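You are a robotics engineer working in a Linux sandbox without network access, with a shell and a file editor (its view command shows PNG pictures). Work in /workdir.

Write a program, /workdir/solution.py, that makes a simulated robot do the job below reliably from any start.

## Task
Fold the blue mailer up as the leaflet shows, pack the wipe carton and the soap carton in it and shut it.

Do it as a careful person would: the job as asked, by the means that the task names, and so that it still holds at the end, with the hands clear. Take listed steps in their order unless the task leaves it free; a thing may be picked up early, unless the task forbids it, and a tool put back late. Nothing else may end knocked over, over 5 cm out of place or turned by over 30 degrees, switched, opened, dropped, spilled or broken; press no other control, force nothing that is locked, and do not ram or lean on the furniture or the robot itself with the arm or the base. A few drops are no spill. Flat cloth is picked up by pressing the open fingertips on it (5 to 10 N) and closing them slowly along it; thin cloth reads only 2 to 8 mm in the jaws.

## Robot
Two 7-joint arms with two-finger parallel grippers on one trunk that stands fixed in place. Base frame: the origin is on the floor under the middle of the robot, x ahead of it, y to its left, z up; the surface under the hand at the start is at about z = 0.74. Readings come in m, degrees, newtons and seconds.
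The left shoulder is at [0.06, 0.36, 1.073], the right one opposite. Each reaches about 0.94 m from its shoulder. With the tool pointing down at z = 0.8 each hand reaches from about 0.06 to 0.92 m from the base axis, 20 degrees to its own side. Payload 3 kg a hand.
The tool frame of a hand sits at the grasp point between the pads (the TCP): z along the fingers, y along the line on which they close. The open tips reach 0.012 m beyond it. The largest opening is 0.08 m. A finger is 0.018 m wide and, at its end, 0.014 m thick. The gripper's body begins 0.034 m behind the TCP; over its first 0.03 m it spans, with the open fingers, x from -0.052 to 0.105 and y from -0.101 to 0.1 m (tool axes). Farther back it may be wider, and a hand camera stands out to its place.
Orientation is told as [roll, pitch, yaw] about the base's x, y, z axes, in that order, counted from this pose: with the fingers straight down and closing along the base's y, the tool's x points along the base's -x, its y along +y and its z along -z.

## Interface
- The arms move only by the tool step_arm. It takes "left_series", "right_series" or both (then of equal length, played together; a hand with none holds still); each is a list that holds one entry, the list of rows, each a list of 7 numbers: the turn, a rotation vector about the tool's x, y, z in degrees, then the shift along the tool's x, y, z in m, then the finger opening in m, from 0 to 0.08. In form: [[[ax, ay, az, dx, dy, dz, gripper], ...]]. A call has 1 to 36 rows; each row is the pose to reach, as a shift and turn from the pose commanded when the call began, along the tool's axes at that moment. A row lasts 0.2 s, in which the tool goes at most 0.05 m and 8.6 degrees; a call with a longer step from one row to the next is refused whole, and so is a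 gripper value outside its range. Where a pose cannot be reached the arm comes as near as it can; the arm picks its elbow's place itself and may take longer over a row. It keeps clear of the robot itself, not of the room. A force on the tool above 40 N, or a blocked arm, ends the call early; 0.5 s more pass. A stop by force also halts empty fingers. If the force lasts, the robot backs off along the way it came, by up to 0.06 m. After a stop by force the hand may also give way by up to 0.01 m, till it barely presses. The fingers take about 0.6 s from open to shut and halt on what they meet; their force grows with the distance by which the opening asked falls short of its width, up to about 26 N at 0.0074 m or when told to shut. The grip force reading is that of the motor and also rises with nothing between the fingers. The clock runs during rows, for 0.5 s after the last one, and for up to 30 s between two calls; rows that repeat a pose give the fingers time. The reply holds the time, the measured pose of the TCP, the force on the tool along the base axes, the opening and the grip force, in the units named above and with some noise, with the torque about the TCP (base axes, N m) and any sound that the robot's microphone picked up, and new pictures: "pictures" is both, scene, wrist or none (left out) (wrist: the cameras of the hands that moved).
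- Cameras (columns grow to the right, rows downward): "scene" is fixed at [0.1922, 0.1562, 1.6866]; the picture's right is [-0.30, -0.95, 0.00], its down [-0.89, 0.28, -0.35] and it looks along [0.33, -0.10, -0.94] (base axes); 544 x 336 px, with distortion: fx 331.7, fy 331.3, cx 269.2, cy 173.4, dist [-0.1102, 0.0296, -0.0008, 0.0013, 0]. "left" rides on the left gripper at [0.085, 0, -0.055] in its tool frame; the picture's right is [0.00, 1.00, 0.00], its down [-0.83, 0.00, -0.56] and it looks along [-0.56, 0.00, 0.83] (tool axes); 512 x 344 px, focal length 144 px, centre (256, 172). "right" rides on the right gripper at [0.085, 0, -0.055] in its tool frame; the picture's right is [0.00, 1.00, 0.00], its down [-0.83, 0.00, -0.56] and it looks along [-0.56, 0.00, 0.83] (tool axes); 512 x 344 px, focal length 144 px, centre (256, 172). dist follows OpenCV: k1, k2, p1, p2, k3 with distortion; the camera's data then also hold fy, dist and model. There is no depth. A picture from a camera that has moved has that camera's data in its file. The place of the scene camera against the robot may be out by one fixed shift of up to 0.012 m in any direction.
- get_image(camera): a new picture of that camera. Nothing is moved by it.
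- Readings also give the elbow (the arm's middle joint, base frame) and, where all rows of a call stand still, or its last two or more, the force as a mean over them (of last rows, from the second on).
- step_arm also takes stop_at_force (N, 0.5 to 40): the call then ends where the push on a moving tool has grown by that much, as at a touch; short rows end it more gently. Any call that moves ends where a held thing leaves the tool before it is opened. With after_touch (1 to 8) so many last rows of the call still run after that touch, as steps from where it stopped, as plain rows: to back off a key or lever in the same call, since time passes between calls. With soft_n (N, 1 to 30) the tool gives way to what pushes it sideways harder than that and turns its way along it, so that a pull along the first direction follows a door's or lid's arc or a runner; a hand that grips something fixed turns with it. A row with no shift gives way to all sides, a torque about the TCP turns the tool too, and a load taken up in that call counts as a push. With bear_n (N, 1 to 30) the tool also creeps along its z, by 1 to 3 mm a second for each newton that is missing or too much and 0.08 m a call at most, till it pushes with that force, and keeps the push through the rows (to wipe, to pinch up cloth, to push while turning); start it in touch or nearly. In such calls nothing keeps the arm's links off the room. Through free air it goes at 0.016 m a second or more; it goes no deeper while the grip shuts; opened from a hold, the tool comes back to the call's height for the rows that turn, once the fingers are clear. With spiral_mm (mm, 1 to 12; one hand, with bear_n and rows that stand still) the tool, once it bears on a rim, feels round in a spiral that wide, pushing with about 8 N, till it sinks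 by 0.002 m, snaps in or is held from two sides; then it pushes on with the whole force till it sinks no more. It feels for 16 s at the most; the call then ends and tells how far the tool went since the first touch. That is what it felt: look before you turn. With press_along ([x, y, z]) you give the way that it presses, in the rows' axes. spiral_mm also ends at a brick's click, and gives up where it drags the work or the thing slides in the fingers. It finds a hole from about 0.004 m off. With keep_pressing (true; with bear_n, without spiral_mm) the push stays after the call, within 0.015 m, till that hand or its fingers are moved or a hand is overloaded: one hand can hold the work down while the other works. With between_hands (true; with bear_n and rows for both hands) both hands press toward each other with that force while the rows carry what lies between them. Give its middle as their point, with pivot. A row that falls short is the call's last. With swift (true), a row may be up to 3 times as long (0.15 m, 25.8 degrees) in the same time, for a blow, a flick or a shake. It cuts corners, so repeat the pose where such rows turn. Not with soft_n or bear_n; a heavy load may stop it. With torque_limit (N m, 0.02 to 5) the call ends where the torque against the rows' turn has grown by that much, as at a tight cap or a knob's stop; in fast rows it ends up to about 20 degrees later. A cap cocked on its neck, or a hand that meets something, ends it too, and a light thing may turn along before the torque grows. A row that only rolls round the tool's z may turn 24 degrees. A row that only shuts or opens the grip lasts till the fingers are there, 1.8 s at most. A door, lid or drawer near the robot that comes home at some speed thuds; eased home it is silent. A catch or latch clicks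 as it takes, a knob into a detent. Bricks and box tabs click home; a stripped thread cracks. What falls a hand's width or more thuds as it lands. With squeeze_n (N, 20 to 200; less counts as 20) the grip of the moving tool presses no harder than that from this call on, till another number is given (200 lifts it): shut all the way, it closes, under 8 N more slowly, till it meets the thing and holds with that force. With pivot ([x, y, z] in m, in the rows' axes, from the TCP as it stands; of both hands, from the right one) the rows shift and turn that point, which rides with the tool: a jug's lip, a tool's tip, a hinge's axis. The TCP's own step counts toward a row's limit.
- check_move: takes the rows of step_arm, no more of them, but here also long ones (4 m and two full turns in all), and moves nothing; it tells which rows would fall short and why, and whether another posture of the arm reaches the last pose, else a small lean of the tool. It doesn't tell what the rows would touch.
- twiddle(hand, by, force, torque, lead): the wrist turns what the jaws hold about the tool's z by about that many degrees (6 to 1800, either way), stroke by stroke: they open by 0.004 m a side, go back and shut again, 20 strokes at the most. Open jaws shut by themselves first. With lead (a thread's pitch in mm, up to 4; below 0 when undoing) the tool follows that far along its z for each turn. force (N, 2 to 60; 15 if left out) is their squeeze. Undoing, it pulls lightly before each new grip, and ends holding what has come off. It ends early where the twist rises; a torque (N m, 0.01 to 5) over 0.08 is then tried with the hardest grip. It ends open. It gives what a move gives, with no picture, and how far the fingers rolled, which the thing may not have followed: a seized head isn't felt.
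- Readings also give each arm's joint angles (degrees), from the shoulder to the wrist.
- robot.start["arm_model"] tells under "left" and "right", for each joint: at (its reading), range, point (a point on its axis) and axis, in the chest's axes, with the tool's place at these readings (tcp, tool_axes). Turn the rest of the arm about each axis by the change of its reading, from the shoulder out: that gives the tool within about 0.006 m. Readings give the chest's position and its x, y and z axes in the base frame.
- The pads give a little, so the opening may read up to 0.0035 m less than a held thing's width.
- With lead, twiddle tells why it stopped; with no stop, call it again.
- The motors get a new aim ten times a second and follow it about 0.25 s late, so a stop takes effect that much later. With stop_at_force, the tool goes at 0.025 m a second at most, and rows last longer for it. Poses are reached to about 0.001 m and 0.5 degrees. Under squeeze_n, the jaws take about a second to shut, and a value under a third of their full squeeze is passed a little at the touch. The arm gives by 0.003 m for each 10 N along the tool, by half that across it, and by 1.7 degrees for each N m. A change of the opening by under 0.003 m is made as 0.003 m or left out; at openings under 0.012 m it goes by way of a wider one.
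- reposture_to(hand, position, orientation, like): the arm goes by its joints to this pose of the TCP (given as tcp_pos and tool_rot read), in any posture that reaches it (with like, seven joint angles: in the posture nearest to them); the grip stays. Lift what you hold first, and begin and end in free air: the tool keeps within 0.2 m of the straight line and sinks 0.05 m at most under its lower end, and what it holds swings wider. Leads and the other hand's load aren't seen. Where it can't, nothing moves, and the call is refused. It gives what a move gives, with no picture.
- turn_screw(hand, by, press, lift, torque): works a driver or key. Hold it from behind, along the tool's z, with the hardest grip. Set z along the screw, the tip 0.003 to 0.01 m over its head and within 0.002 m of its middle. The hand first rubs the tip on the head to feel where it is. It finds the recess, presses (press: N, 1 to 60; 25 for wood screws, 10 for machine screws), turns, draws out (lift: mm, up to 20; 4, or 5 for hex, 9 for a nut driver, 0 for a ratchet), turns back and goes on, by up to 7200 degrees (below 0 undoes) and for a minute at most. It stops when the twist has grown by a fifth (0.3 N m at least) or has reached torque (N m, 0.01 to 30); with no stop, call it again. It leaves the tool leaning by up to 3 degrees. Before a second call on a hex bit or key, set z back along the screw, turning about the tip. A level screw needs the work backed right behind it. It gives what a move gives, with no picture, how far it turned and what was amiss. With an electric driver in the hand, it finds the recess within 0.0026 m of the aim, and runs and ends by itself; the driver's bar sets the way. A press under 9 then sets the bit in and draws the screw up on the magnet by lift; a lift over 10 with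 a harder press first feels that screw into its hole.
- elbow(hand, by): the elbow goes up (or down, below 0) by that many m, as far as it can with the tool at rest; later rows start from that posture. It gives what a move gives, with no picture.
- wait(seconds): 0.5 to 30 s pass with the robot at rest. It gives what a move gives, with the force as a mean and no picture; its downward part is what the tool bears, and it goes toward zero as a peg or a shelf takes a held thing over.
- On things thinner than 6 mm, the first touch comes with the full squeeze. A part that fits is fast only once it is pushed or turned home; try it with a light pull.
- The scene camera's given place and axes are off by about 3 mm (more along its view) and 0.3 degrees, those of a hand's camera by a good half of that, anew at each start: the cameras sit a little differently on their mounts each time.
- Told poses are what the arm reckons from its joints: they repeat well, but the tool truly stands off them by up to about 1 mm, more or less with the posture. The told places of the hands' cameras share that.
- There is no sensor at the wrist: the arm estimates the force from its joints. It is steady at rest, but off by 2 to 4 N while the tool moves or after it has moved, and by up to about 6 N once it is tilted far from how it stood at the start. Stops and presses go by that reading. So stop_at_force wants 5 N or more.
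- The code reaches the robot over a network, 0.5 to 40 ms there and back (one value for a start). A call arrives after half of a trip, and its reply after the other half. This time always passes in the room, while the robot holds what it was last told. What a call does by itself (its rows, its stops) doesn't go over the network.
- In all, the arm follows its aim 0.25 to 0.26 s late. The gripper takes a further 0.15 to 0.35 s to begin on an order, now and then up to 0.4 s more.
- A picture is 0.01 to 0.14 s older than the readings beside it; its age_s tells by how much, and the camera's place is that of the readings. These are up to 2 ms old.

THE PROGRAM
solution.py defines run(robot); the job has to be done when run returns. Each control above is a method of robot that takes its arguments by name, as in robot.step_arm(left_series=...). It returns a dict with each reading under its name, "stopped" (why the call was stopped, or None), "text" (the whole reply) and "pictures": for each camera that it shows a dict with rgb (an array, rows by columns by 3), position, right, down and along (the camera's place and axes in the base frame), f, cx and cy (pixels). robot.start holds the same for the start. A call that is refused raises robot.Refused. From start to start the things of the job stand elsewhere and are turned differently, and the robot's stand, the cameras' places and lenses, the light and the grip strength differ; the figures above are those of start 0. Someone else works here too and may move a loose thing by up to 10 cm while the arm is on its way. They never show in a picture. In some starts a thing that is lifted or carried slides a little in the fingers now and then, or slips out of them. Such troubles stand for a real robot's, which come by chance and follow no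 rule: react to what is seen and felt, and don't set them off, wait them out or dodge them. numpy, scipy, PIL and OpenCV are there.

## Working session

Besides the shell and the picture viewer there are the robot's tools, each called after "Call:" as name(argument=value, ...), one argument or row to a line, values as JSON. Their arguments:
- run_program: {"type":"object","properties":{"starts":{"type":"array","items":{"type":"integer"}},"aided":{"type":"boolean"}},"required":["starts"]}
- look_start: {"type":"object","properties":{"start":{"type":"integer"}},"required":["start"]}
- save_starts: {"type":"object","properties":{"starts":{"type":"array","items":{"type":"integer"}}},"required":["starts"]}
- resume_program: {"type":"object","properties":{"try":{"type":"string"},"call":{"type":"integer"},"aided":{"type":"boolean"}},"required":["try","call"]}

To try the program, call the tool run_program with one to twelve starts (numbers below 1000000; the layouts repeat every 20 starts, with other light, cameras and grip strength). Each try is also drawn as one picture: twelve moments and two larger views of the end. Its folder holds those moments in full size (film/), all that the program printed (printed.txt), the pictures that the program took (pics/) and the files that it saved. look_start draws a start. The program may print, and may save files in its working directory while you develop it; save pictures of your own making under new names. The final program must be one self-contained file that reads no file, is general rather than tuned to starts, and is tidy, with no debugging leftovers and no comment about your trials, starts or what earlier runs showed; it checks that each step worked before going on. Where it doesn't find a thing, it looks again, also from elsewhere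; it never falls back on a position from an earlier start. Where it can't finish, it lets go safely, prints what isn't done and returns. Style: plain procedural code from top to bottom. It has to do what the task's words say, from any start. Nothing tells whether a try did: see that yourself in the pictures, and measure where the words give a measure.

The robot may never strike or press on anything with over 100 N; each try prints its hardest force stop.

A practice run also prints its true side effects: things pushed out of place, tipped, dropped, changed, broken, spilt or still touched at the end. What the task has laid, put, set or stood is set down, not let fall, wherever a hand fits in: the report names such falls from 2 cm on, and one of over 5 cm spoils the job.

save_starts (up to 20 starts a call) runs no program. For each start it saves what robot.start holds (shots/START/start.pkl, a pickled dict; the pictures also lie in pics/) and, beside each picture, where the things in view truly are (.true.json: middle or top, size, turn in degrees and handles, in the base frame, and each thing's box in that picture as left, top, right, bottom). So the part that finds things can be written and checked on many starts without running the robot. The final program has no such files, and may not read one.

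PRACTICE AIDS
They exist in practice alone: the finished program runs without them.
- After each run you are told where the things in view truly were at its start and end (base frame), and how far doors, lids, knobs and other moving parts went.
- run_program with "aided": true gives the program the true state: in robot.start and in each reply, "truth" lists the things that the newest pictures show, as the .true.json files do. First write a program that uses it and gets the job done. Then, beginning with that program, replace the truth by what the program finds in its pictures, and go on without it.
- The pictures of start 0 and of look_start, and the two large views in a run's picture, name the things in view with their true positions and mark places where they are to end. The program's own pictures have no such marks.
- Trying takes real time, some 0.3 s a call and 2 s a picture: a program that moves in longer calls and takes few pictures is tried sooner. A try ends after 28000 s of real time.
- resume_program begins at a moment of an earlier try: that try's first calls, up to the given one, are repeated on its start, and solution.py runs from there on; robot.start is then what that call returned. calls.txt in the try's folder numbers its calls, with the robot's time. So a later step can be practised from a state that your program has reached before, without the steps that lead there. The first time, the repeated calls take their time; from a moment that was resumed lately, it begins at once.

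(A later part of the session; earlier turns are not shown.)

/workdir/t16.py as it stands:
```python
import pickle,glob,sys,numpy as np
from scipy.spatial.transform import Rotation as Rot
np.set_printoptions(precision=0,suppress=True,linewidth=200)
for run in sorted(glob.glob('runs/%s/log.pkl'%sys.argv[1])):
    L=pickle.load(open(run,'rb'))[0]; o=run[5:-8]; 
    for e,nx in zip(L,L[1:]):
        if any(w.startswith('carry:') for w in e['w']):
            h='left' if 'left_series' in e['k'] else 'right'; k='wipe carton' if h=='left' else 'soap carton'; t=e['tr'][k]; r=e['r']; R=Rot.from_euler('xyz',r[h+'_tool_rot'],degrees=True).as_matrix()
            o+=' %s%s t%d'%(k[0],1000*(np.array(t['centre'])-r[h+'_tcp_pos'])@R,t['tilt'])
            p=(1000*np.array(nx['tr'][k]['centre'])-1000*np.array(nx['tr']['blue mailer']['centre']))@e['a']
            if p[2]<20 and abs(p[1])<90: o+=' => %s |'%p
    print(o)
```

Call:
run_program(
  starts=[220,225,230,222,223,231],
  aided=true,
)

```text
start 220: the program ran to its end; ended at 798 s after 372 calls; force stops 0; side effects: none; picture: runs/060_start220/film.png
truly, at the start (base frame, m): blue mailer middle [0.433, 0.154, 0.741], turned -115.0 degrees; wipe carton middle [0.698, 0.298, 0.749], turned -179.0 degrees; blue mailer inside top [0.437, 0.152, 0.743], turned -115.0 degrees; soap carton middle [0.604, -0.175, 0.749], turned -128.0 degrees; blue mailer left outer wall middle [0.489, 0.276, 0.741], turned to 0.0 degrees (shut 90.0, open 0.0); blue mailer left wall top middle [0.504, 0.308, 0.741], turned to 0.0 degrees (shut 90.0, open 0.0); blue mailer left inner wall middle [0.518, 0.339, 0.741], turned to 0.0 degrees (shut 90.0, open 0.0); blue mailer left front ear middle [0.401, 0.31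, 0.741], turned to -0.0 degrees (shut 90.0, open 0.0); blue mailer left back ear middle [0.572, 0.231, 0.741], turned to 0.0 degrees (shut 90.0, open 0.0); blue mailer front wall middle [0.346, 0.193, 0.741], turned to 0.0 degrees (shut 90.0, open 0.0); blue mailer back wall middle [0.52, 0.114, 0.741], turned to -0.0 degrees (shut 90.0, open 0.0); blue mailer right back ear middle [0.465, -0.003, 0.741], turned to 0.0 degrees (shut 90.0, open 0.0); yellow t-shirt middle [0.571, 0.5, 0.772], its own corners (two of the hem, then the upper outer ends) [[0.492, 0.495, 0.741], [0.564, 0.504, 0.741], [0.62, 0.401, 0.741], [0.516, 0.576, 0.741]], the middle of its top edge [0.655, 0.477, 0.745], 20% lying open; blue mailer right lid wing middle [0.558, -0.031, 0.741], turned to 0.0 degrees (shut 90.0, open 0.0); blue mailer left lid wing middle [0.654, 0.179, 0.741], turned to 0.0 degrees (shut 90.0, open 0.0); blue mailer right wall top middle [0.362, -0.001, 0.741], turned to 0.0 degrees (shut 90.0, open 0.0)
truly, at the end (base frame, m): blue mailer right wall top middle [0.428, -0.102, 0.805], turned to 88.0 degrees (shut 90.0, open 0.0); blue mailer left wall top middle [0.427, 0.098, 0.805], turned to 90.0 degrees (shut 90.0, open 0.0); blue mailer right outer wall middle [0.428, -0.106, 0.773], turned to 89.6 degrees (shut 90.0, open 0.0); blue mailer left outer wall middle [0.426, 0.101, 0.773], turned to 89.6 degrees (shut 90.0, open 0.0); blue mailer right inner wall middle [0.428, -0.099, 0.774], turned to 91.3 degrees (shut 90.0, open 0.0); blue mailer left inner wall middle [0.427, 0.094, 0.773], turned to 89.4 degrees (shut 90.0, open 0.0); blue mailer lid middle [0.428, -0.002, 0.802], turned to 90.8 degrees (shut 90.0, open 0.0); blue mailer front wall middle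 [0.363, -0.003, 0.773], turned to 89.2 degrees (shut 90.0, open 0.0); blue mailer back wall middle [0.491, -0.002, 0.773], turned to 91.2 degrees (shut 90.0, open 0.0); yellow t-shirt middle [0.571, 0.5, 0.772], its own corners (two of the hem, then the upper outer ends) [[0.492, 0.495, 0.741], [0.564, 0.504, 0.741], [0.62, 0.401, 0.741], [0.516, 0.576, 0.741]], the middle of its top edge [0.655, 0.477, 0.745], 20% lying open
truly, parts that move: blue mailer left outer wall turns from 90 (shut) to 0 (open) degrees: 0 at the start, 0 to 90.3 on the way, 89.6 at the end; blue mailer left wall top turns from 90 (shut) to 0 (open) degrees: 0 at the start, -0.3 to 97.6 on the way, 90 at the end; blue mailer left inner wall turns from 90 (shut) to 0 (open) degrees: 0 at the start, 0 to 110.7 on the way, 89.4 at the end; blue mailer left front ear turns from 90 (shut) to 0 (open) degrees: -0 at the start, -14.6 to 142.8 on the way, 89.6 at the end; blue mailer left back ear turns from 90 (shut) to 0 (open) degrees: 0 at the start, -1.2 to 145.3 on the way, 89.6 at the end; blue mailer front wall turns from 90 (shut) to 0 (open) degrees: 0 at the start, 0 to 143.2 on the way, 89.2 at the end; blue mailer back wall turns from 90 (shut) to 0 (open) degrees: -0 at the start, -0 to 136.6 on the way, 91.2 at the end; blue mailer right back ear turns from 90 (shut) to 0 (open) degrees: 0 at the start, -3 to 143.8 on the way, 89.6 at the end
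slid 1.0 slid 0.5 The mailer is folded, packed and shut.
lid 90.8 90.8

start 225: the program ran to its end; ended at 751 s after 356 calls; force stops 0; side effects: none; picture: runs/060_start225/film.png
truly, at the start (base frame, m): blue mailer middle [0.448, 0.064, 0.741], turned -94.0 degrees; wipe carton middle [0.628, 0.271, 0.749], turned -6.0 degrees; blue mailer inside top [0.452, 0.063, 0.743], turned -94.0 degrees; soap carton middle [0.682, -0.211, 0.749], turned -59.0 degrees; blue mailer right lid wing middle [0.63, -0.064, 0.741], turned to 0.0 degrees (shut 90.0, open 0.0); blue mailer right back ear middle [0.533, -0.071, 0.741], turned to 0.0 degrees (shut 90.0, open 0.0); blue mailer right inner wall middle [0.434, -0.14, 0.741], turned to 0.0 degrees (shut 90.0, open 0.0); blue mailer right wall top middle [0.436, -0.106, 0.741], turned to 0.0 degrees (shut 90.0, open 0.0); blue mailer right outer wall middle [0.439, -0.071, 0.741], turned to 0.0 degrees (shut 90.0, open 0.0); blue mailer left inner wall middle [0.461, 0.267, 0.741], turned to 0.0 degrees (shut 90.0, open 0.0); blue mailer left wall top middle [0.459, 0.233, 0.741], turned to 0.0 degrees (shut 90.0, open 0.0); blue mailer left outer wall middle [0.457, 0.198, 0.741], turned to 0.0 degrees (shut 90.0, open 0.0); blue mailer lid middle [0.637, 0.051, 0.741], turned to 0.0 degrees (shut 90.0, open 0.0); blue mailer left back ear middle [0.55, 0.186, 0.741], turned to 0.0 degrees (shut 90.0, open 0.0); blue mailer back wall middle [0.543, 0.057, 0.741], turned to -0.0 degrees (shut 90.0, open 0.0); blue mailer tuck flap middle [0.727, 0.045, 0.741], turned to -0.0 degrees (shut 90.0, open 0.0)
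truly, at the end (base frame, m): blue mailer right wall top middle [0.432, -0.081, 0.805], turned to 88.0 degrees (shut 90.0, open 0.0); blue mailer left wall top middle [0.434, 0.119, 0.804], turned to 90.4 degrees (shut 90.0, open 0.0); blue mailer right outer wall middle [0.432, -0.085, 0.773], turned to 89.6 degrees (shut 90.0, open 0.0); blue mailer left outer wall middle [0.434, 0.122, 0.773], turned to 89.6 degrees (shut 90.0, open 0.0); blue mailer right inner wall middle [0.432, -0.077, 0.774], turned to 91.3 degrees (shut 90.0, open 0.0); blue mailer left inner wall middle [0.434, 0.115, 0.773], turned to 88.9 degrees (shut 90.0, open 0.0); yellow t-shirt middle [0.571, 0.45, 0.772], its own corners (two of the hem, then the upper outer ends) [[0.492, 0.445, 0.741], [0.564, 0.454, 0.741], [0.62, 0.351, 0.741], [0.516, 0.526, 0.741]], the middle of its top edge [0.655, 0.427, 0.745], 20% lying open; blue mailer lid middle [0.433, 0.019, 0.802], turned to 90.9 degrees (shut 90.0, open 0.0); blue mailer front wall middle [0.369, 0.019, 0.773], turned to 89.3 degrees (shut 90.0, open 0.0); blue mailer back wall middle [0.496, 0.018, 0.773], turned to 91.2 degrees (shut 90.0, open 0.0)
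truly, parts that move: blue mailer right lid wing turns from 90 (shut) to 0 (open) degrees: 0 at the start, 0 to 154.4 on the way, 89.7 at the end; blue mailer right back ear turns from 90 (shut) to 0 (open) degrees: 0 at the start, -1.2 to 143.5 on the way, 89.6 at the end; blue mailer right inner wall turns from 90 (shut) to 0 (open) degrees: 0 at the start, 0 to 110.4 on the way, 91.3 at the end; blue mailer right wall top turns from 90 (shut) to 0 (open) degrees: 0 at the start, -0.3 to 96.7 on the way, 88 at the end; blue mailer right outer wall turns from 90 (shut) to 0 (open) degrees: 0 at the start, 0 to 90.5 on the way, 89.6 at the end; blue mailer left inner wall turns from 90 (shut) to 0 (open) degrees: 0 at the start, 0 to 109.7 on the way, 88.9 at the end; blue mailer left wall top turns from 90 (shut) to 0 (open) degrees: 0 at the start, -0.3 to 98.4 on the way, 90.4 at the end; blue mailer left outer wall turns from 90 (shut) to 0 (open) degrees: 0 at the start, 0 to 90.4 on the way, 89.6 at the end
slid 2.5 slid -0.5 The mailer is folded, packed and shut.
lid 90.9 90.9

start 230: the program ran to its end; ended at 766 s after 374 calls; force stops 0; side effects: none; picture: runs/060_start230/film.png
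truly, at the start (base frame, m): blue mailer middle [0.424, -0.037, 0.741], turned -87.0 degrees; wipe carton middle [0.615, 0.174, 0.749], turned -20.0 degrees; blue mailer inside top [0.428, -0.036, 0.743], turned -87.0 degrees; soap carton middle [0.552, -0.275, 0.749], turned 7.0 degrees; yellow t-shirt middle [0.521, 0.4, 0.772], its own corners (two of the hem, then the upper outer ends) [[0.442, 0.395, 0.741], [0.514, 0.404, 0.741], [0.57, 0.301, 0.741], [0.466, 0.476, 0.741]], the middle of its top edge [0.605, 0.377, 0.745], 20% lying open; blue mailer left lid wing middle [0.609, 0.088, 0.741], turned to 0.0 degrees (shut 90.0, open 0.0); blue mailer left back ear middle [0.512, 0.097, 0.741], turned to 0.0 degrees (shut 90.0, open 0.0); blue mailer left inner wall middle [0.414, 0.167, 0.741], turned to 0.0 degrees (shut 90.0, open 0.0); blue mailer left wall top middle [0.416, 0.133, 0.741], turned to 0.0 degrees (shut 90.0, open 0.0); blue mailer left outer wall middle [0.417, 0.098, 0.741], turned to 0.0 degrees (shut 90.0, open 0.0); blue mailer right inner wall middle [0.435, -0.241, 0.741], turned to 0.0 degrees (shut 90.0, open 0.0); blue mailer lid middle [0.614, -0.027, 0.741], turned to 0.0 degrees (shut 90.0, open 0.0); blue mailer right wall top middle [0.433, -0.206, 0.741], turned to 0.0 degrees (shut 90.0, open 0.0); blue mailer right back ear middle [0.525, -0.16, 0.741], turned to 0.0 degrees (shut 90.0, open 0.0); blue mailer back wall middle [0.52, -0.032, 0.741], turned to -0.0 degrees (shut 90.0, open 0.0); blue mailer tuck flap middle [0.704, -0.022, 0.741], turned to -0.0 degrees (shut 90.0, open 0.0)
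truly, at the end (base frame, m): blue mailer left wall top middle [0.438, 0.117, 0.804], turned to 91.4 degrees (shut 90.0, open 0.0); blue mailer right wall top middle [0.433, -0.084, 0.805], turned to 88.0 degrees (shut 90.0, open 0.0); blue mailer left outer wall middle [0.438, 0.12, 0.773], turned to 89.6 degrees (shut 90.0, open 0.0); blue mailer right outer wall middle [0.433, -0.087, 0.773], turned to 89.6 degrees (shut 90.0, open 0.0); yellow t-shirt middle [0.521, 0.4, 0.772], its own corners (two of the hem, then the upper outer ends) [[0.442, 0.395, 0.741], [0.514, 0.404, 0.741], [0.57, 0.301, 0.741], [0.466, 0.476, 0.741]], the middle of its top edge [0.605, 0.377, 0.745], 20% lying open; blue mailer left inner wall middle [0.438, 0.113, 0.773], turned to 87.9 degrees (shut 90.0, open 0.0); blue mailer right inner wall middle [0.433, -0.08, 0.774], turned to 91.3 degrees (shut 90.0, open 0.0); blue mailer lid middle [0.436, 0.017, 0.802], turned to 90.8 degrees (shut 90.0, open 0.0); blue mailer back wall middle [0.499, 0.015, 0.773], turned to 91.2 degrees (shut 90.0, open 0.0); blue mailer front wall middle [0.371, 0.018, 0.773], turned to 89.2 degrees (shut 90.0, open 0.0); folded yellow t-shirt middle [0.548, 0.661, 0.771], turned -89.0 degrees; mailer leaflet middle [0.833, -0.057, 0.873], turned -92.0 degrees
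truly, parts that move: blue mailer left lid wing turns from 90 (shut) to 0 (open) degrees: 0 at the start, 0 to 155.7 on the way, 90.4 at the end; blue mailer left back ear turns from 90 (shut) to 0 (open) degrees: 0 at the start, -3 to 143 on the way, 89.6 at the end; blue mailer left inner wall turns from 90 (shut) to 0 (open) degrees: 0 at the start, 0 to 103.6 on the way, 87.9 at the end; blue mailer left wall top turns from 90 (shut) to 0 (open) degrees: 0 at the start, -0.2 to 98 on the way, 91.4 at the end; blue mailer left outer wall turns from 90 (shut) to 0 (open) degrees: 0 at the start, 0 to 90.4 on the way, 89.6 at the end; blue mailer right inner wall turns from 90 (shut) to 0 (open) degrees: 0 at the start, 0 to 111 on the way, 91.3 at the end; blue mailer lid turns from 90 (shut) to 0 (open) degrees: 0 at the start, -3.7 to 90.8 on the way, 90.8 at the end; blue mailer right wall top turns from 90 (shut) to 0 (open) degrees: 0 at the start, -0.3 to 88.9 on the way, 88 at the end
slid 0.0 slid 3.0 The mailer is folded, packed and shut.
lid 90.8 90.8

start 222: the program ran to its end; ended at 795 s after 363 calls; force stops 0; side effects: none; picture: runs/060_start222/film.png
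truly, at the start (base frame, m): blue mailer middle [0.413, 0.049, 0.741], turned -89.0 degrees; wipe carton middle [0.625, 0.256, 0.749], turned 4.0 degrees; blue mailer inside top [0.417, 0.049, 0.743], turned -89.0 degrees; soap carton middle [0.554, -0.228, 0.749], turned -51.0 degrees; blue mailer left lid wing middle [0.603, 0.166, 0.741], turned to 0.0 degrees (shut 90.0, open 0.0); blue mailer left back ear middle [0.506, 0.178, 0.741], turned to 0.0 degrees (shut 90.0, open 0.0); yellow t-shirt middle [0.521, 0.449, 0.772], its own corners (two of the hem, then the upper outer ends) [[0.442, 0.445, 0.741], [0.514, 0.453, 0.741], [0.57, 0.351, 0.741], [0.466, 0.526, 0.741]], the middle of its top edge [0.605, 0.427, 0.745], 20% lying open; blue mailer lid middle [0.603, 0.051, 0.741], turned to 0.0 degrees (shut 90.0, open 0.0); blue mailer left inner wall middle [0.411, 0.253, 0.741], turned to 0.0 degrees (shut 90.0, open 0.0); blue mailer left wall top middle [0.412, 0.219, 0.741], turned to 0.0 degrees (shut 90.0, open 0.0); blue mailer tuck flap middle [0.693, 0.051, 0.741], turned to -0.0 degrees (shut 90.0, open 0.0); blue mailer left outer wall middle [0.412, 0.184, 0.741], turned to 0.0 degrees (shut 90.0, open 0.0); blue mailer back wall middle [0.509, 0.05, 0.741], turned to -0.0 degrees (shut 90.0, open 0.0); blue mailer right inner wall middle [0.415, -0.155, 0.741], turned to 0.0 degrees (shut 90.0, open 0.0); blue mailer right back ear middle [0.509, -0.079, 0.741], turned to 0.0 degrees (shut 90.0, open 0.0); blue mailer right wall top middle [0.415, -0.121, 0.741], turned to 0.0 degrees (shut 90.0, open 0.0)
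truly, at the end (base frame, m): blue mailer right wall top middle [0.416, -0.089, 0.805], turned to 89.1 degrees (shut 90.0, open 0.0); blue mailer left wall top middle [0.415, 0.111, 0.804], turned to 91.2 degrees (shut 90.0, open 0.0); blue mailer right outer wall middle [0.416, -0.093, 0.773], turned to 89.6 degrees (shut 90.0, open 0.0); blue mailer left outer wall middle [0.415, 0.114, 0.773], turned to 89.6 degrees (shut 90.0, open 0.0); blue mailer right inner wall middle [0.416, -0.086, 0.774], turned to 90.3 degrees (shut 90.0, open 0.0); blue mailer left inner wall middle [0.415, 0.107, 0.773], turned to 88.1 degrees (shut 90.0, open 0.0); yellow t-shirt middle [0.521, 0.449, 0.772], its own corners (two of the hem, then the upper outer ends) [[0.442, 0.445, 0.741], [0.514, 0.453, 0.741], [0.57, 0.351, 0.741], [0.466, 0.526, 0.741]], the middle of its top edge [0.605, 0.427, 0.745], 20% lying open; blue mailer lid middle [0.416, 0.011, 0.802], turned to 90.8 degrees (shut 90.0, open 0.0); blue mailer front wall middle [0.351, 0.011, 0.773], turned to 89.3 degrees (shut 90.0, open 0.0); blue mailer back wall middle [0.479, 0.011, 0.773], turned to 91.2 degrees (shut 90.0, open 0.0)
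truly, parts that move: blue mailer left lid wing turns from 90 (shut) to 0 (open) degrees: 0 at the start, 0 to 156.5 on the way, 91 at the end; blue mailer left back ear turns from 90 (shut) to 0 (open) degrees: 0 at the start, -3.1 to 143.8 on the way, 89.6 at the end; blue mailer lid turns from 90 (shut) to 0 (open) degrees: 0 at the start, -3.5 to 90.8 on the way, 90.8 at the end; blue mailer left inner wall turns from 90 (shut) to 0 (open) degrees: 0 at the start, 0 to 103.1 on the way, 88.1 at the end; blue mailer left wall top turns from 90 (shut) to 0 (open) degrees: 0 at the start, -0.3 to 98.7 on the way, 91.2 at the end; blue mailer tuck flap turns from 90 (shut) to 0 (open) degrees: -0 at the start, -0.7 to 154.8 on the way, 90.2 at the end; blue mailer left outer wall turns from 90 (shut) to 0 (open) degrees: 0 at the start, -0.6 to 90 on the way, 89.6 at the end; blue mailer back wall turns from 90 (shut) to 0 (open) degrees: -0 at the start, -0 to 136.7 on the way, 91.2 at the end
slid -0.5 slid 2.0 The mailer is folded, packed and shut.
lid 90.8 90.8

start 223: the program ran to its end; ended at 958 s after 463 calls; force stops 4, the hardest at 46 N; side effects: none; picture: runs/060_start223/film.png
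truly, at the start (base frame, m): blue mailer middle [0.379, -0.013, 0.741], turned -94.0 degrees; wipe carton middle [0.594, 0.216, 0.749], turned -157.0 degrees; blue mailer inside top [0.383, -0.013, 0.743], turned -94.0 degrees; soap carton middle [0.636, -0.252, 0.749], turned 11.0 degrees; blue mailer right lid wing middle [0.562, -0.14, 0.741], turned to 0.0 degrees (shut 90.0, open 0.0); blue mailer right back ear middle [0.465, -0.147, 0.741], turned to 0.0 degrees (shut 90.0, open 0.0); blue mailer right inner wall middle [0.366, -0.217, 0.741], turned to 0.0 degrees (shut 90.0, open 0.0); blue mailer right wall top middle [0.369, -0.183, 0.741], turned to 0.0 degrees (shut 90.0, open 0.0); blue mailer right outer wall middle [0.371, -0.148, 0.741], turned to 0.0 degrees (shut 90.0, open 0.0); yellow t-shirt middle [0.521, 0.4, 0.772], its own corners (two of the hem, then the upper outer ends) [[0.442, 0.395, 0.741], [0.514, 0.404, 0.741], [0.57, 0.301, 0.741], [0.466, 0.476, 0.741]], the middle of its top edge [0.605, 0.377, 0.745], 20% lying open; blue mailer lid middle [0.568, -0.025, 0.741], turned to -0.0 degrees (shut 90.0, open 0.0); blue mailer back wall middle [0.475, -0.019, 0.741], turned to -0.0 degrees (shut 90.0, open 0.0); blue mailer tuck flap middle [0.658, -0.03, 0.741], turned to -0.0 degrees (shut 90.0, open 0.0); blue mailer right front ear middle [0.277, -0.135, 0.741], turned to -0.0 degrees (shut 90.0, open 0.0); mailer leaflet middle [0.829, -0.037, 0.873], turned -90.0 degrees; blue mailer left lid wing middle [0.577, 0.09, 0.741], turned to 0.0 degrees (shut 90.0, open 0.0)
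truly, at the end (base frame, m): blue mailer right wall top middle [0.428, -0.101, 0.805], turned to 89.7 degrees (shut 90.0, open 0.0); blue mailer left wall top middle [0.425, 0.1, 0.804], turned to 90.9 degrees (shut 90.0, open 0.0); blue mailer right outer wall middle [0.428, -0.104, 0.773], turned to 89.6 degrees (shut 90.0, open 0.0); blue mailer left outer wall middle [0.425, 0.103, 0.773], turned to 89.6 degrees (shut 90.0, open 0.0); blue mailer right inner wall middle [0.428, -0.097, 0.774], turned to 89.7 degrees (shut 90.0, open 0.0); blue mailer left lid wing middle [0.425, 0.092, 0.779], turned to 90.2 degrees (shut 90.0, open 0.0); blue mailer left inner wall middle [0.425, 0.096, 0.773], turned to 88.4 degrees (shut 90.0, open 0.0); yellow t-shirt middle [0.521, 0.4, 0.772], its own corners (two of the hem, then the upper outer ends) [[0.442, 0.395, 0.741], [0.514, 0.404, 0.741], [0.57, 0.301, 0.741], [0.466, 0.476, 0.741]], the middle of its top edge [0.605, 0.377, 0.745], 20% lying open; blue mailer lid middle [0.427, 0.0, 0.802], turned to 90.9 degrees (shut 90.0, open 0.0); blue mailer front wall middle [0.362, -0.001, 0.773], turned to 89.2 degrees (shut 90.0, open 0.0); blue mailer back wall middle [0.49, 0.001, 0.773], turned to 91.2 degrees (shut 90.0, open 0.0)
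truly, parts that move: blue mailer right lid wing turns from 90 (shut) to 0 (open) degrees: 0 at the start, 0 to 155.8 on the way, 90.5 at the end; blue mailer right back ear turns from 90 (shut) to 0 (open) degrees: 0 at the start, -1.2 to 144 on the way, 89.6 at the end; blue mailer right inner wall turns from 90 (shut) to 0 (open) degrees: 0 at the start, 0 to 112 on the way, 89.7 at the end; blue mailer right wall top turns from 90 (shut) to 0 (open) degrees: 0 at the start, -0.3 to 97.1 on the way, 89.7 at the end; blue mailer right outer wall turns from 90 (shut) to 0 (open) degrees: 0 at the start, 0 to 90.1 on the way, 89.6 at the end; blue mailer lid turns from 90 (shut) to 0 (open) degrees: -0 at the start, -3.5 to 90.9 on the way, 90.9 at the end; blue mailer back wall turns from 90 (shut) to 0 (open) degrees: -0 at the start, -0 to 136.6 on the way, 91.2 at the end; blue mailer tuck flap turns from 90 (shut) to 0 (open) degrees: -0 at the start, -0.9 to 155 on the way, 90.5 at the end
 !216 stopped in row 18 (right hand): F at 44 N 
 !217 stopped in row 8 (right hand): F at 46 N 
 !218 stopped in row 8 (right hand): F at 43 N 
 !219 stopped in row 8 (right hand): F at 42 N 
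Trying to roll the right wall: stopped in row 8 (right hand): the force on the tool passed its limit at 42 N (the readings are from after the stop); the commanded pose is now the measured one
slid 2.0  !351 stopped in row 8 (right hand): the held thing left the tool
Trying to pack the soap carton: stopped in row 8 (right hand): the held thing left the tool; the commanded pose is now the measured one
slid 2.0 The mailer is folded, packed and shut.
lid 90.9 90.9

start 231: the program ran to its end; ended at 742 s after 341 calls; force stops 1, the hardest at 40 N; side effects: none; picture: runs/060_start231/film.png
truly, at the start (base frame, m): blue mailer middle [0.474, 0.008, 0.741], turned -95.0 degrees; wipe carton middle [0.648, 0.214, 0.749], turned -17.0 degrees; blue mailer inside top [0.478, 0.007, 0.743], turned -95.0 degrees; soap carton middle [0.648, -0.253, 0.749], turned 167.0 degrees; blue mailer left wall top middle [0.491, 0.177, 0.741], turned to 0.0 degrees (shut 90.0, open 0.0); blue mailer left inner wall middle [0.494, 0.211, 0.741], turned to 0.0 degrees (shut 90.0, open 0.0); blue mailer left outer wall middle [0.487, 0.142, 0.741], turned to 0.0 degrees (shut 90.0, open 0.0); blue mailer left back ear middle [0.58, 0.127, 0.741], turned to 0.0 degrees (shut 90.0, open 0.0); blue mailer left front ear middle [0.393, 0.145, 0.741], turned to -0.0 degrees (shut 90.0, open 0.0); blue mailer left lid wing middle [0.675, 0.104, 0.741], turned to 0.0 degrees (shut 90.0, open 0.0); blue mailer back wall middle [0.57, -0.002, 0.741], turned to -0.0 degrees (shut 90.0, open 0.0); yellow t-shirt middle [0.571, 0.4, 0.772], its own corners (two of the hem, then the upper outer ends) [[0.492, 0.395, 0.741], [0.564, 0.404, 0.741], [0.62, 0.301, 0.741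], [0.516, 0.476, 0.741]], the middle of its top edge [0.655, 0.377, 0.745], 20% lying open; blue mailer front wall middle [0.38, 0.017, 0.741], turned to 0.0 degrees (shut 90.0, open 0.0); blue mailer lid middle [0.663, -0.01, 0.741], turned to -0.0 degrees (shut 90.0, open 0.0); blue mailer right inner wall middle [0.455, -0.196, 0.741], turned to 0.0 degrees (shut 90.0, open 0.0); blue mailer right back ear middle [0.556, -0.129, 0.741], turned to 0.0 degrees (shut 90.0, open 0.0)
truly, at the end (base frame, m): blue mailer right wall top middle [0.43, -0.101, 0.805], turned to 88.6 degrees (shut 90.0, open 0.0); blue mailer left wall top middle [0.429, 0.1, 0.805], turned to 90.1 degrees (shut 90.0, open 0.0); blue mailer right outer wall middle [0.43, -0.104, 0.773], turned to 89.6 degrees (shut 90.0, open 0.0); blue mailer left outer wall middle [0.429, 0.103, 0.773], turned to 89.6 degrees (shut 90.0, open 0.0); blue mailer right inner wall middle [0.43, -0.097, 0.774], turned to 90.8 degrees (shut 90.0, open 0.0); blue mailer right lid wing middle [0.43, -0.092, 0.779], turned to 90.4 degrees (shut 90.0, open 0.0); blue mailer left inner wall middle [0.429, 0.096, 0.773], turned to 89.3 degrees (shut 90.0, open 0.0); yellow t-shirt middle [0.571, 0.4, 0.772], its own corners (two of the hem, then the upper outer ends) [[0.492, 0.395, 0.741], [0.564, 0.404, 0.741], [0.62, 0.301, 0.741], [0.516, 0.476, 0.741]], the middle of its top edge [0.655, 0.377, 0.745], 20% lying open; blue mailer lid middle [0.43, -0.001, 0.802], turned to 90.8 degrees (shut 90.0, open 0.0); blue mailer front wall middle [0.365, -0.001, 0.773], turned to 89.3 degrees (shut 90.0, open 0.0); blue mailer back wall middle [0.493, 0.0, 0.773], turned to 91.2 degrees (shut 90.0, open 0.0)
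truly, parts that move: blue mailer left wall top turns from 90 (shut) to 0 (open) degrees: 0 at the start, -0.3 to 98.7 on the way, 90.1 at the end; blue mailer left inner wall turns from 90 (shut) to 0 (open) degrees: 0 at the start, 0 to 109.8 on the way, 89.3 at the end; blue mailer left outer wall turns from 90 (shut) to 0 (open) degrees: 0 at the start, 0 to 90 on the way, 89.6 at the end; blue mailer left back ear turns from 90 (shut) to 0 (open) degrees: 0 at the start, -2.9 to 143.4 on the way, 89.6 at the end; blue mailer left front ear turns from 90 (shut) to 0 (open) degrees: -0 at the start, -13.8 to 143.3 on the way, 89.6 at the end; blue mailer left lid wing turns from 90 (shut) to 0 (open) degrees: 0 at the start, 0 to 154.9 on the way, 89.9 at the end; blue mailer back wall turns from 90 (shut) to 0 (open) degrees: -0 at the start, -0 to 136.6 on the way, 91.2 at the end; blue mailer front wall turns from 90 (shut) to 0 (open) degrees: 0 at the start, 0 to 142.8 on the way, 89.3 at the end
slid 2.0 slid 2.5  !285 stopped in row 29 (right hand): F at 40 N 
The mailer is folded, packed and shut.
lid 90.8 90.8
```

```bash
cd /workdir && cp prog.py old/prog_060.py; python3 lg.py 060_start223 205 246 row rwt riw fw bw rfe rbe box; echo; python3 lg.py 060_start223 345 356 soap; echo;  python3 lg.py 060_start231 283 288 soap wipe box; python3 t16.py '060*'
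```

```text
207 get_ready:279 R-20,-250,311 e-0.3,-0.1,0.5 F-1,0,-0 w80.1 row=89.9 rwt=69.4 riw=109.0 fw=84.9 bw=91.3 rfe=89.6 rbe=89.6 box 0,1,1 0 t0 
208 get_ready:280 row=89.9 rwt=69.4 riw=109.0 fw=84.9 bw=91.3 rfe=89.6 rbe=89.6 box 0,1,1 0 t0 
209 get_ready:282 R-20,-250,160 e-0.4,0.2,0.3 F-1,1,1 w80.1 row=89.9 rwt=69.4 riw=109.0 fw=84.9 bw=91.3 rfe=89.6 rbe=89.6 box 0,1,1 0 t0 
210 side_wall:810 L-64,58,100 e-0.1,0.3,0.1 F-0,1,1 w59.8 row=89.9 rwt=69.4 riw=109.0 fw=84.9 bw=91.3 rfe=89.6 rbe=89.6 box 0,1,1 0 t0 
213 side_wall:812 L-64,58,40 e-0.3,-0.0,0.2 F-1,1,1 w59.8 row=89.9 rwt=69.4 riw=109.0 fw=84.9 bw=91.3 rfe=89.6 rbe=89.6 box 0,1,1 0 t0 
214 side_wall:813 L-64,58,40 e0.1,-0.1,-0.3 F-1,1,1 w2.7 row=89.9 rwt=69.4 riw=109.0 fw=90.2 bw=91.3 rfe=89.6 rbe=89.6 box 0,2,2 0 t0 
215 side_wall:822 L-64,58,40 e0.1,-0.0,-0.3 F-1,1,1 w2.7 R-6,-93,120 e-0.0,-0.1,0.3 F-2,-1,0 w66.0 row=89.8 rwt=69.4 riw=108.6 fw=89.9 bw=91.3 rfe=89.6 rbe=89.6 box 0,2,2 0 t0 
216 side_wall:829 R-5,-88,70 e0.7,1.6,47.9 F-2,-3,10 w43.0 row=64.0 rwt=84.3 riw=20.9 fw=89.9 bw=78.6 rfe=88.0 rbe=89.6 box 0,4,2 0 t0 
217 side_wall:829 L-64,60,40 e-0.4,2.1,0.1 F-1,2,1 w2.7 R-5,-83,71 e1.2,6.4,48.9 F-1,-1,11 w42.8 row=66.6 rwt=77.8 riw=26.1 fw=90.2 bw=78.6 rfe=88.2 rbe=89.6 box 0,4,2 0 t0 
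218 side_wall:829 L-64,60,40 e-0.3,2.0,0.1 F-0,2,0 w2.7 R-5,-83,72 e1.1,6.5,49.8 F-0,-1,7 w43.0 row=65.6 rwt=70.2 riw=34.8 fw=90.1 bw=78.4 rfe=88.1 rbe=89.6 box 0,4,2 0 t0 
219 side_wall:829 L-64,60,40 e-0.2,1.8,0.3 F-0,2,-0 w2.7 R-5,-83,72 e1.4,6.1,49.8 F-1,-1,7 w42.8 row=63.1 rwt=67.9 riw=37.6 fw=90.0 bw=78.2 rfe=88.0 rbe=89.6 box 0,4,2 0 t0 
220 get_clear:205 L-64,60,40 e0.6,-0.3,0.2 F-1,0,-1 w22.8 R-4,-84,72 e0.2,-0.1,-0.1 F-0,-0,-0 w63.1 row=54.0 rwt=69.2 riw=37.5 fw=83.9 bw=76.1 rfe=82.9 rbe=89.6 box 0,4,1 0 t0 
221 get_clear:208 L-19,248,281 e1.3,-1.8,0.5 F-0,0,-0 w80.1 row=52.4 rwt=68.9 riw=36.8 fw=83.9 bw=75.4 rfe=82.8 rbe=89.6 box 1,5,1 0 t0 
222 get_clear:208 R-20,-252,277 e-0.4,-1.7,-2.6 F-1,-0,0 w79.9 row=51.5 rwt=57.6 riw=29.0 fw=83.9 bw=75.4 rfe=82.8 rbe=89.6 box 1,5,1 0 t0 
223 park:200 L-20,249,160 e0.5,-0.6,-0.2 F-0,0,1 w80.1 R-20,-250,158 e0.0,-0.5,-1.9 F-1,-1,1 w79.9 row=51.5 rwt=57.6 riw=29.0 fw=83.9 bw=75.4 rfe=82.8 rbe=89.6 box 1,5,1 0 t0 
227 get_ready:279 R-21,-251,308 e-0.7,-1.1,-2.1 F-1,-1,0 w79.9 row=51.5 rwt=57.6 riw=29.0 fw=83.9 bw=75.4 rfe=82.8 rbe=81.4 box -1,1,1 -0 t0 
228 get_ready:280 row=51.5 rwt=57.6 riw=29.0 fw=83.9 bw=75.4 rfe=82.8 rbe=81.4 box -1,1,1 -0 t0 
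229 get_ready:282 R-20,-250,160 e-0.2,-0.2,0.2 F-0,-0,1 w79.9 row=51.5 rwt=57.6 riw=29.0 fw=83.9 bw=75.4 rfe=82.8 rbe=81.4 box -1,1,1 -0 t0 
230 side_wall:810 L-63,57,100 e1.0,-1.1,0.1 F0,1,0 w60.0 row=51.5 rwt=57.6 riw=29.0 fw=83.9 bw=75.3 rfe=82.8 rbe=81.4 box -1,1,1 -0 t0 
233 side_wall:812 L-64,57,40 e0.4,-1.1,0.5 F-1,1,1 w60.0 row=51.5 rwt=57.6 riw=29.0 fw=83.9 bw=75.3 rfe=82.8 rbe=81.4 box -1,1,1 -0 t0 
234 side_wall:813 L-63,57,40 e1.0,-0.6,-0.1 F-1,1,-0 w2.7 row=51.5 rwt=57.5 riw=28.9 fw=89.9 bw=73.5 rfe=87.0 rbe=81.4 box 1,2,2 -0 t0 
235 side_wall:822 L-63,58,40 e0.8,-0.5,-0.0 F-0,1,0 w2.7 R-7,-120,103 e-0.6,0.4,-0.1 F-1,1,0 w15.3 row=50.2 rwt=57.4 riw=28.8 fw=89.6 bw=70.9 rfe=86.7 rbe=81.4 box 1,2,2 -0 t0 
236 side_wall:822 L-63,57,40 e0.8,-0.6,-0.1 F-1,0,0 w2.7 R-6,-98,67 e-0.2,0.3,0.7 F-1,-0,4 w66.1 row=64.5 rwt=63.6 riw=38.6 fw=89.8 bw=70.2 rfe=87.9 rbe=92.3 box 1,2,1 -0 t0 
237 side_wall:824 L-63,57,40 e0.7,-0.6,-0.1 F-1,0,0 w59.8 row=64.5 rwt=63.6 riw=38.7 fw=84.0 bw=70.3 rfe=85.2 rbe=92.4 box 1,2,1 -0 t0 
238 side_wall:825 L115,60,211 e1.1,-0.1,-0.5 F1,1,0 w79.9 row=64.5 rwt=63.3 riw=39.2 fw=83.8 bw=70.4 rfe=85.1 rbe=92.8 box 1,2,1 -0 t0 
239 side_wall:826 L115,60,212 e1.0,0.0,-0.2 F0,1,1 w2.6 row=63.9 rwt=64.5 riw=39.3 fw=83.8 bw=75.2 rfe=85.0 rbe=86.5 box 0,2,2 1 t0 
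240 side_wall:828 L56,59,217 e1.4,-0.5,0.1 F0,-0,2 w2.6 row=64.2 rwt=65.4 riw=38.2 fw=83.7 bw=89.8 rfe=85.0 rbe=87.9 box 0,2,2 1 t0 
241 side_wall:829 R-6,-92,22 e-0.0,-0.5,0.3 F-1,1,2 w29.2 row=88.9 rwt=91.2 riw=67.2 fw=84.8 bw=91.1 rfe=89.4 rbe=89.5 box 3,1,2 -0 t0 
242 side_wall:847 R-6,-99,25 e-0.1,0.1,-1.0 F-1,0,-2 w8.8 row=90.1 rwt=68.0 riw=112.0 fw=84.6 bw=91.2 rfe=89.7 rbe=89.7 box 3,1,3 -0 t0 
243 side_wall:848 R-6,-99,25 e-0.1,0.5,-0.4 F-0,1,-2 w9.2 row=90.1 rwt=68.2 riw=111.8 fw=84.6 bw=91.2 rfe=89.7 rbe=89.7 box 3,1,2 -0 t1 
244 side_wall:849 R-6,-99,21 e-0.1,0.8,9.3 F-2,-2,23 w9.4 row=90.1 rwt=80.2 riw=100.2 fw=87.4 bw=91.2 rfe=89.7 rbe=89.7 box 3,2,2 1 t0 click, click
245 side_wall:850 R-6,-93,22 e-0.0,-0.1,0.0 F-0,-1,0 w27.4 row=89.6 rwt=89.9 riw=89.4 fw=87.8 bw=91.1 rfe=89.5 rbe=89.6 box 3,2,2 -0 t0 
246 side_wall:853 R-7,-80,110 e-0.6,-0.2,0.1 F-1,-0,0 w60.4 row=89.6 rwt=89.9 riw=89.5 fw=87.8 bw=91.1 rfe=89.5 rbe=89.6 box 4,2,2 -0 t0 

345 pack:920 R173,-226,32 e0.0,-0.6,-0.2 F-0,-1,-1 w80.1 soap 180,-223,9 11 t0 
347 pack:925 R171,-226,6 e0.2,0.0,-0.3 F-1,-1,0 w80.1 soap 180,-223,9 11 t0 
348 carry:913 R171,-225,6 e0.2,0.2,-0.1 F-1,-1,2 w51.7 soap 181,-224,9 11 t0 
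351 carry:913 R141,-276,51 e169.5,-1.0,-38.8 F-1,-0,1 w0.0 soap 173,-257,9 13 t0 
352 get_clear:205 L-30,248,160 e0.2,0.1,-0.1 F-1,-0,0 w79.7 R141,-276,51 e-0.0,0.1,0.0 F-0,0,1 w20.1 soap 173,-257,9 13 t0 
353 get_clear:208 L-20,250,280 e-0.1,0.4,0.2 F-2,0,0 w79.7 soap 173,-257,9 13 t0 
354 get_clear:208 R-19,-250,280 e0.5,0.2,0.2 F0,-1,0 w80.1 soap 173,-257,9 13 t0 
355 park:200 L-19,250,160 e0.7,-0.1,-0.2 F0,1,0 w79.7 R-20,-250,160 e0.2,-0.2,0.3 F-1,-0,1 w80.1 soap 173,-257,9 13 t0 

283 bend_tuck:993 L14,114,221 e-0.4,-0.2,0.2 F0,2,3 w39.7 soap 10,-35,12 180 t0 wipe 4,33,12 -0 t0 box -0,0,2 -0 t0 
284 bend_tuck:994 L62,64,239 e0.1,0.2,0.3 F-1,2,3 w0.0 soap 10,-35,12 180 t0 wipe 4,33,12 -0 t0 box -0,0,2 -0 t0 
285 bend_tuck:995 L22,67,178 e-18.2,-2.3,24.5 F-0,2,5 w0.0 soap 10,-35,12 180 t0 wipe 4,33,12 -0 t0 box -0,0,1 -0 t0 
286 bend_tuck:995 L42,69,154 e0.3,-0.4,-0.1 F-0,3,6 w0.0 R-66,-35,64 e0.2,1.4,7.4 F1,-0,23 w79.6 soap 10,-35,12 -180 t0 wipe 4,33,12 -0 t0 box -0,0,1 -0 t0 
287 bend_tuck:995 L30,64,219 e0.1,-0.2,-0.2 F-1,1,3 w0.0 R-66,-36,64 e0.2,1.3,7.3 F0,-1,23 w79.6 soap 10,-35,12 180 t0 wipe 4,33,12 -0 t0 box -0,0,2 -0 t0 
288 bend_tuck:996 L-60,240,240 e0.4,0.1,-0.2 F0,1,1 w59.6 soap 10,-35,12 -180 t0 wipe 4,33,12 -0 t0 box -0,0,2 -0 t0 
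060_start220 w[  8.   0. -10.] t0 w[  8.   1. -10.] t3 w[  8.   1. -10.] t3 => [ 4. 34. 11.] | s[ 9. -0. -9.] t0 s[ 9. -0. -8.] t3 s[ 9.  1. -9.] t3 => [ 12. -33.  11.] |
060_start222 w[ 9.  0. -9.] t0 w[  9.   1. -10.] t3 w[  9.  -0. -10.] t3 => [ 4. 32. 11.] | s[11. -1. -9.] t0 s[10.  1. -9.] t3 s[ 11.  -0. -10.] t3 => [ 11. -36.  11.] |
060_start223 w[10.  0. -9.] t0 w[ 10.  -0. -10.] t2 w[11. -0. -9.] t2 => [ 3. 32. 11.] | s[10.  0. -9.] t0 s[ 34.  14. -54.] t0 s[ 9. -1. -9.] t0 s[ 9.  0. -9.] t3 s[ 8. -0. -9.] t3 => [ 10. -34.  11.] |
060_start225 w[10.  0. -9.] t0 w[10.  0. -9.] t3 w[10. -0. -8.] t3 => [ 4. 33. 11.] | s[ 7. -0. -9.] t0 s[  8.  -1. -10.] t3 s[ 9. -0. -9.] t3 => [ 12. -35.  11.] |
060_start230 w[ 8.  0. -9.] t0 w[ 8.  0. -9.] t3 w[ 8.  0. -9.] t3 => [ 3. 33. 11.] | s[10. -0. -8.] t0 s[10. -1. -8.] t3 s[11. -1. -9.] t3 => [ 10. -35.  11.] |
060_start231 w[10. -0. -9.] t0 w[ 10.  -0. -10.] t3 w[10. -0. -9.] t3 => [ 4. 33. 11.] | s[ 9. -0. -9.] t0 s[10. -1. -9.] t3 s[ 10.  -0. -10.] t3 => [ 11. -35.  11.] |
```

```bash
cd /workdir && python3 lg.py 060_start223 180 206 row rwt riw fw bw rfe rbe box;  python3 lg.py 060_start231 276 282 tf; python3 health.py '0[56][0679]*'; cat health.py
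```

```text
180 side_wall:825 L126,60,208 e-0.5,-0.2,-0.6 F0,-0,1 w80.1 row=81.3 rwt=66.8 riw=13.7 fw=84.5 bw=69.6 rfe=88.2 rbe=94.3 box 1,3,1 0 t0 
181 side_wall:826 L127,60,208 e0.1,0.5,-0.4 F-0,0,1 w2.6 row=81.1 rwt=67.7 riw=13.3 fw=84.4 bw=69.9 rfe=88.2 rbe=94.5 box 1,3,1 0 t0 
182 side_wall:828 L55,61,217 e0.3,0.6,0.1 F2,-0,2 w2.6 row=79.8 rwt=73.0 riw=9.9 fw=84.3 bw=89.6 rfe=87.9 rbe=88.9 box 1,4,2 0 t0 
183 side_wall:829 R-6,-95,23 e-0.4,0.6,1.0 F-2,2,2 w29.6 row=89.1 rwt=97.1 riw=62.3 fw=85.9 bw=90.6 rfe=89.5 rbe=89.5 box 2,-1,3 1 t1 
184 side_wall:847 R-7,-98,25 e-0.6,0.6,-0.9 F-1,2,-2 w8.8 row=90.0 rwt=68.3 riw=111.7 fw=85.4 bw=91.3 rfe=89.6 rbe=89.6 box 3,2,3 0 t1 
185 side_wall:848 R-6,-99,25 e-0.1,0.6,0.0 F-1,2,-1 w9.2 row=90.0 rwt=68.1 riw=111.9 fw=85.4 bw=91.3 rfe=89.6 rbe=89.6 box 3,1,3 0 t1 
186 side_wall:849 R-6,-98,22 e-0.1,1.5,10.1 F-3,-2,27 w9.2 row=90.0 rwt=69.6 riw=110.4 fw=85.4 bw=91.3 rfe=89.6 rbe=89.6 box 3,2,1 0 t0 
187 side_wall:850 R-6,-92,22 e-0.1,0.1,0.3 F-1,-0,2 w27.2 row=89.9 rwt=69.4 riw=109.4 fw=85.3 bw=91.3 rfe=89.6 rbe=89.6 box 4,4,2 0 t0 
188 side_wall:847 R-6,-99,25 e0.0,0.1,-0.6 F-2,1,-2 w8.8 row=90.0 rwt=68.5 riw=111.5 fw=85.3 bw=91.3 rfe=89.6 rbe=89.6 box 4,1,3 0 t1 
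189 side_wall:848 R-7,-99,25 e-0.6,0.5,-0.2 F1,2,-1 w9.2 row=90.0 rwt=68.3 riw=111.6 fw=85.3 bw=91.3 rfe=89.6 rbe=89.6 box 3,1,3 0 t1 
190 side_wall:849 R-6,-98,22 e0.1,1.5,10.2 F-4,-1,27 w9.2 row=90.0 rwt=69.6 riw=110.4 fw=85.3 bw=91.3 rfe=89.6 rbe=89.6 box 3,2,1 0 t0 
191 side_wall:850 R-6,-93,22 e-0.1,-0.4,0.2 F0,-0,2 w27.2 row=89.9 rwt=69.5 riw=109.1 fw=85.2 bw=91.3 rfe=89.6 rbe=89.6 box 4,4,2 0 t0 
192 side_wall:847 R-7,-98,25 e-0.6,0.6,-1.0 F-0,1,-2 w8.8 row=90.0 rwt=68.6 riw=111.4 fw=85.1 bw=91.3 rfe=89.6 rbe=89.6 box 3,1,3 0 t1 
193 side_wall:848 R-6,-99,25 e-0.1,0.7,-0.5 F-0,2,-2 w9.2 row=90.0 rwt=68.6 riw=111.4 fw=85.1 bw=91.3 rfe=89.6 rbe=89.6 box 4,1,3 0 t1 
194 side_wall:849 R-6,-98,22 e0.1,1.5,9.9 F-3,-3,27 w9.2 row=90.0 rwt=69.7 riw=110.4 fw=85.1 bw=91.3 rfe=89.6 rbe=89.6 box 4,2,1 0 t0 
195 side_wall:850 R-7,-92,22 e-0.7,0.2,0.1 F-2,-0,2 w27.2 row=89.8 rwt=69.5 riw=109.0 fw=85.0 bw=91.3 rfe=89.6 rbe=89.6 box 4,4,2 0 t0 
196 side_wall:847 R-7,-99,25 e-0.7,0.3,-0.8 F-0,2,-3 w8.8 row=90.0 rwt=68.3 riw=111.7 fw=85.0 bw=91.3 rfe=89.6 rbe=89.6 box 4,1,3 0 t1 
197 side_wall:848 R-7,-99,25 e-0.8,0.9,-0.1 F-0,1,-2 w9.2 row=90.0 rwt=68.1 riw=111.8 fw=85.0 bw=91.3 rfe=89.6 rbe=89.6 box 4,1,3 0 t1 
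198 side_wall:849 R-6,-98,22 e0.0,1.6,10.1 F-4,-3,28 w9.2 row=90.0 rwt=69.5 riw=110.5 fw=85.0 bw=91.3 rfe=89.6 rbe=89.6 box 4,2,1 0 t0 
199 side_wall:850 R-6,-92,22 e-0.1,0.2,0.3 F-1,-0,1 w27.2 row=89.9 rwt=69.5 riw=109.1 fw=84.9 bw=91.3 rfe=89.6 rbe=89.6 box 5,4,2 0 t0 
200 side_wall:853 R-7,-80,110 e-0.6,-0.1,-0.4 F-0,-0,-0 w60.2 row=89.9 rwt=69.4 riw=109.0 fw=84.9 bw=91.3 rfe=89.6 rbe=89.6 box 4,4,2 0 t0 
201 side_wall:833 L57,60,218 e-0.3,0.1,0.3 F-0,0,1 w59.8 row=89.9 rwt=69.4 riw=109.0 fw=84.9 bw=91.3 rfe=89.6 rbe=89.6 box 4,3,1 0 t0 
202 side_wall:834 L53,107,283 e-0.1,0.8,0.0 F-0,-0,1 w59.8 row=89.9 rwt=69.4 riw=109.0 fw=84.9 bw=91.3 rfe=89.6 rbe=89.6 box 4,3,1 0 t0 
203 park:200 L-20,250,160 e-0.0,-0.1,-0.2 F-0,-0,0 w79.9 R-21,-250,160 e-0.7,-0.4,-0.3 F-1,2,0 w80.1 row=89.9 rwt=69.4 riw=109.0 fw=84.9 bw=91.3 rfe=89.6 rbe=89.6 box 4,3,1 0 t0 
277 _on_front:968 R-66,-35,75 e-0.6,0.3,-0.1 F1,-2,1 w79.6 tf=1.2 
278 _on_front:969 R-66,-35,64 e0.3,1.8,7.7 F3,0,22 w79.8 tf=1.2 
279 bend_tuck:989 L68,64,228 e-0.1,-0.1,0.2 F-1,2,4 w60.1 tf=1.2 
280 bend_tuck:990 L67,64,228 e-0.5,0.1,0.8 F-0,2,4 w2.7 tf=0.4 
281 bend_tuck:991 L28,64,193 e-0.7,-0.0,0.4 F2,2,4 w2.7 tf=83.5 
282 bend_tuck:992 L30,64,200 e0.2,0.2,0.3 F3,3,5 w39.9 tf=48.7 
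050_start14 looks {} lock [2, 1] qmin  F 24 26 0
056_start200 looks {} lock [2, 1] qmin  F 16 21 27 3 22 17 19 23 24 3 3 5 24 21 23 11
056_start201 looks {} lock [1, 2] qmin  F 22 21 20 2 25 17 18 23 30 3 5 3 22 21 22 9
056_start209 looks {} lock [1, 1] qmin  F 19 24 21 3 27 20 18 22 24 4 4 4 20 19 22 7
056_start212 looks {} lock [1, 1] qmin  F 18 18 18 3 23 18 17 26 27 2 3 3 24 23 19 8
057_start204 looks {9: 2} lock [1, 1] qmin q0.91 F 24 24 24 4 23 18 16 28 28 3 4 2 24 28 21 7
057_start208 looks {} lock [1, 1] qmin q0.93 F 21 23 23 3 21 17 19 24 25 3 3 1 22 23 25 9
057_start210 looks {} lock [1, 1] qmin q0.86 F 22 22 19 2 23 17 15 25 24 3 4 4 21 21 22 7
057_start213 looks {2: 2, 9: 2} lock [1, 1] qmin q0.88 F 24 21 23 4 25 17 17 27 28 4 4 3 24 22 20 9
057_start215 looks {10: 2} lock [1, 1] qmin q0.76 F 19 20 20 3 24 15 17 26 26 3 3 1 21 23 20 7
057_start216 looks {2: 2, 9: 4, 10: 2} lock [1, 1] qmin q0.75 F 23 24 22 2 21 20 16 26 28 3 3 2 22 22 20 8
059_start220 looks {3: 2, 8: 4} lock [1, 1] qmin q0.83 F 21 22 30 22 17 21 24 27 4
059_start225 looks {} lock [] qmin  F
059_start226 looks {3: 2, 9: 2, 10: 2} lock [2, 1] qmin q0.62 F 18 20 26 23 17 19 27 31 2 4 24 24 23 9
059_start227 looks {3: 2, 10: 2} lock [1, 1] qmin q0.92 F 22 25 20 23 19 16 22 23 6 5 24 23 21 9
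059_start230 looks {3: 2, 4: 2} lock [] qmin q0.73 F 22 25 18 24 18 4
059_start238 looks {3: 2, 9: 2, 10: 2} lock [1, 1] qmin q0.79 F 25 23 25 23 17 19 24 26 4 3 20 19 19 11
060_start220 looks {3: 2, 9: 2, 10: 2} lock [1, 1] qmin q0.90 F 20 20 26 20 16 17 24 27 3 3 24 24 25 11
060_start222 looks {3: 2, 7: 2} lock [1, 1] qmin q0.87 F 22 22 20 25 15 13 28 24 4 3 22 25 28 11
060_start223 looks {3: 2, 6: 3, 7: 2, 8: 2, 9: 2, 10: 2} lock [5, 1] qmin q0.84 F 23 25 23 25 18 17 28 24 2 3 24 22 22 10
060_start225 looks {3: 2, 7: 2, 9: 2} lock [1, 1] qmin q0.82 F 22 22 24 21 15 17 23 24 2 3 21 25 23 8
060_start230 looks {3: 2, 4: 2, 8: 2, 9: 2} lock [1, 1] qmin q0.93 F 23 24 18 26 18 17 25 27 3 3 17 22 24 9
060_start231 looks {3: 2} lock [1, 1] qmin q0.84 F 19 21 20 25 19 18 26 25 3 4 24 28 28 11
import pickle,glob,sys,numpy as np,collections
for run in sorted(glob.glob('runs/%s/log.pkl'%sys.argv[1])):
    L,ST=pickle.load(open(run,'rb')); ks=sorted(ST); notes=open(run[:-7]+'notes.txt').read().splitlines() if glob.glob(run[:-7]+'notes.txt') else []
    looks=collections.Counter(); cur=-1
    for l in notes:
        if l[0]!=' ': cur=int(l.split()[0])
        else: looks[cur]+=1
    step=lambda n:max([k for k in ks if ST[k]['call']<n],default=-1)
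    lock=collections.Counter(step(e['n']) for e in L if any(w.startswith('lock_side') for w in e['w']))
    F=collections.defaultdict(float)
    for e in L:
        for h in('left','right'): F[step(e['n'])]=max(F[step(e['n'])],np.linalg.norm(e['r'][h+'_ft_force']))
    print(run[5:-8],'looks',{k:v for k,v in looks.items() if v>1},'lock',[(v-1)//4 for v in lock.values()],'qmin',min([l.split()[-2] for l in notes if l[0]==' '],default=''),'F',*[round(F[k]) for k in ks])
```

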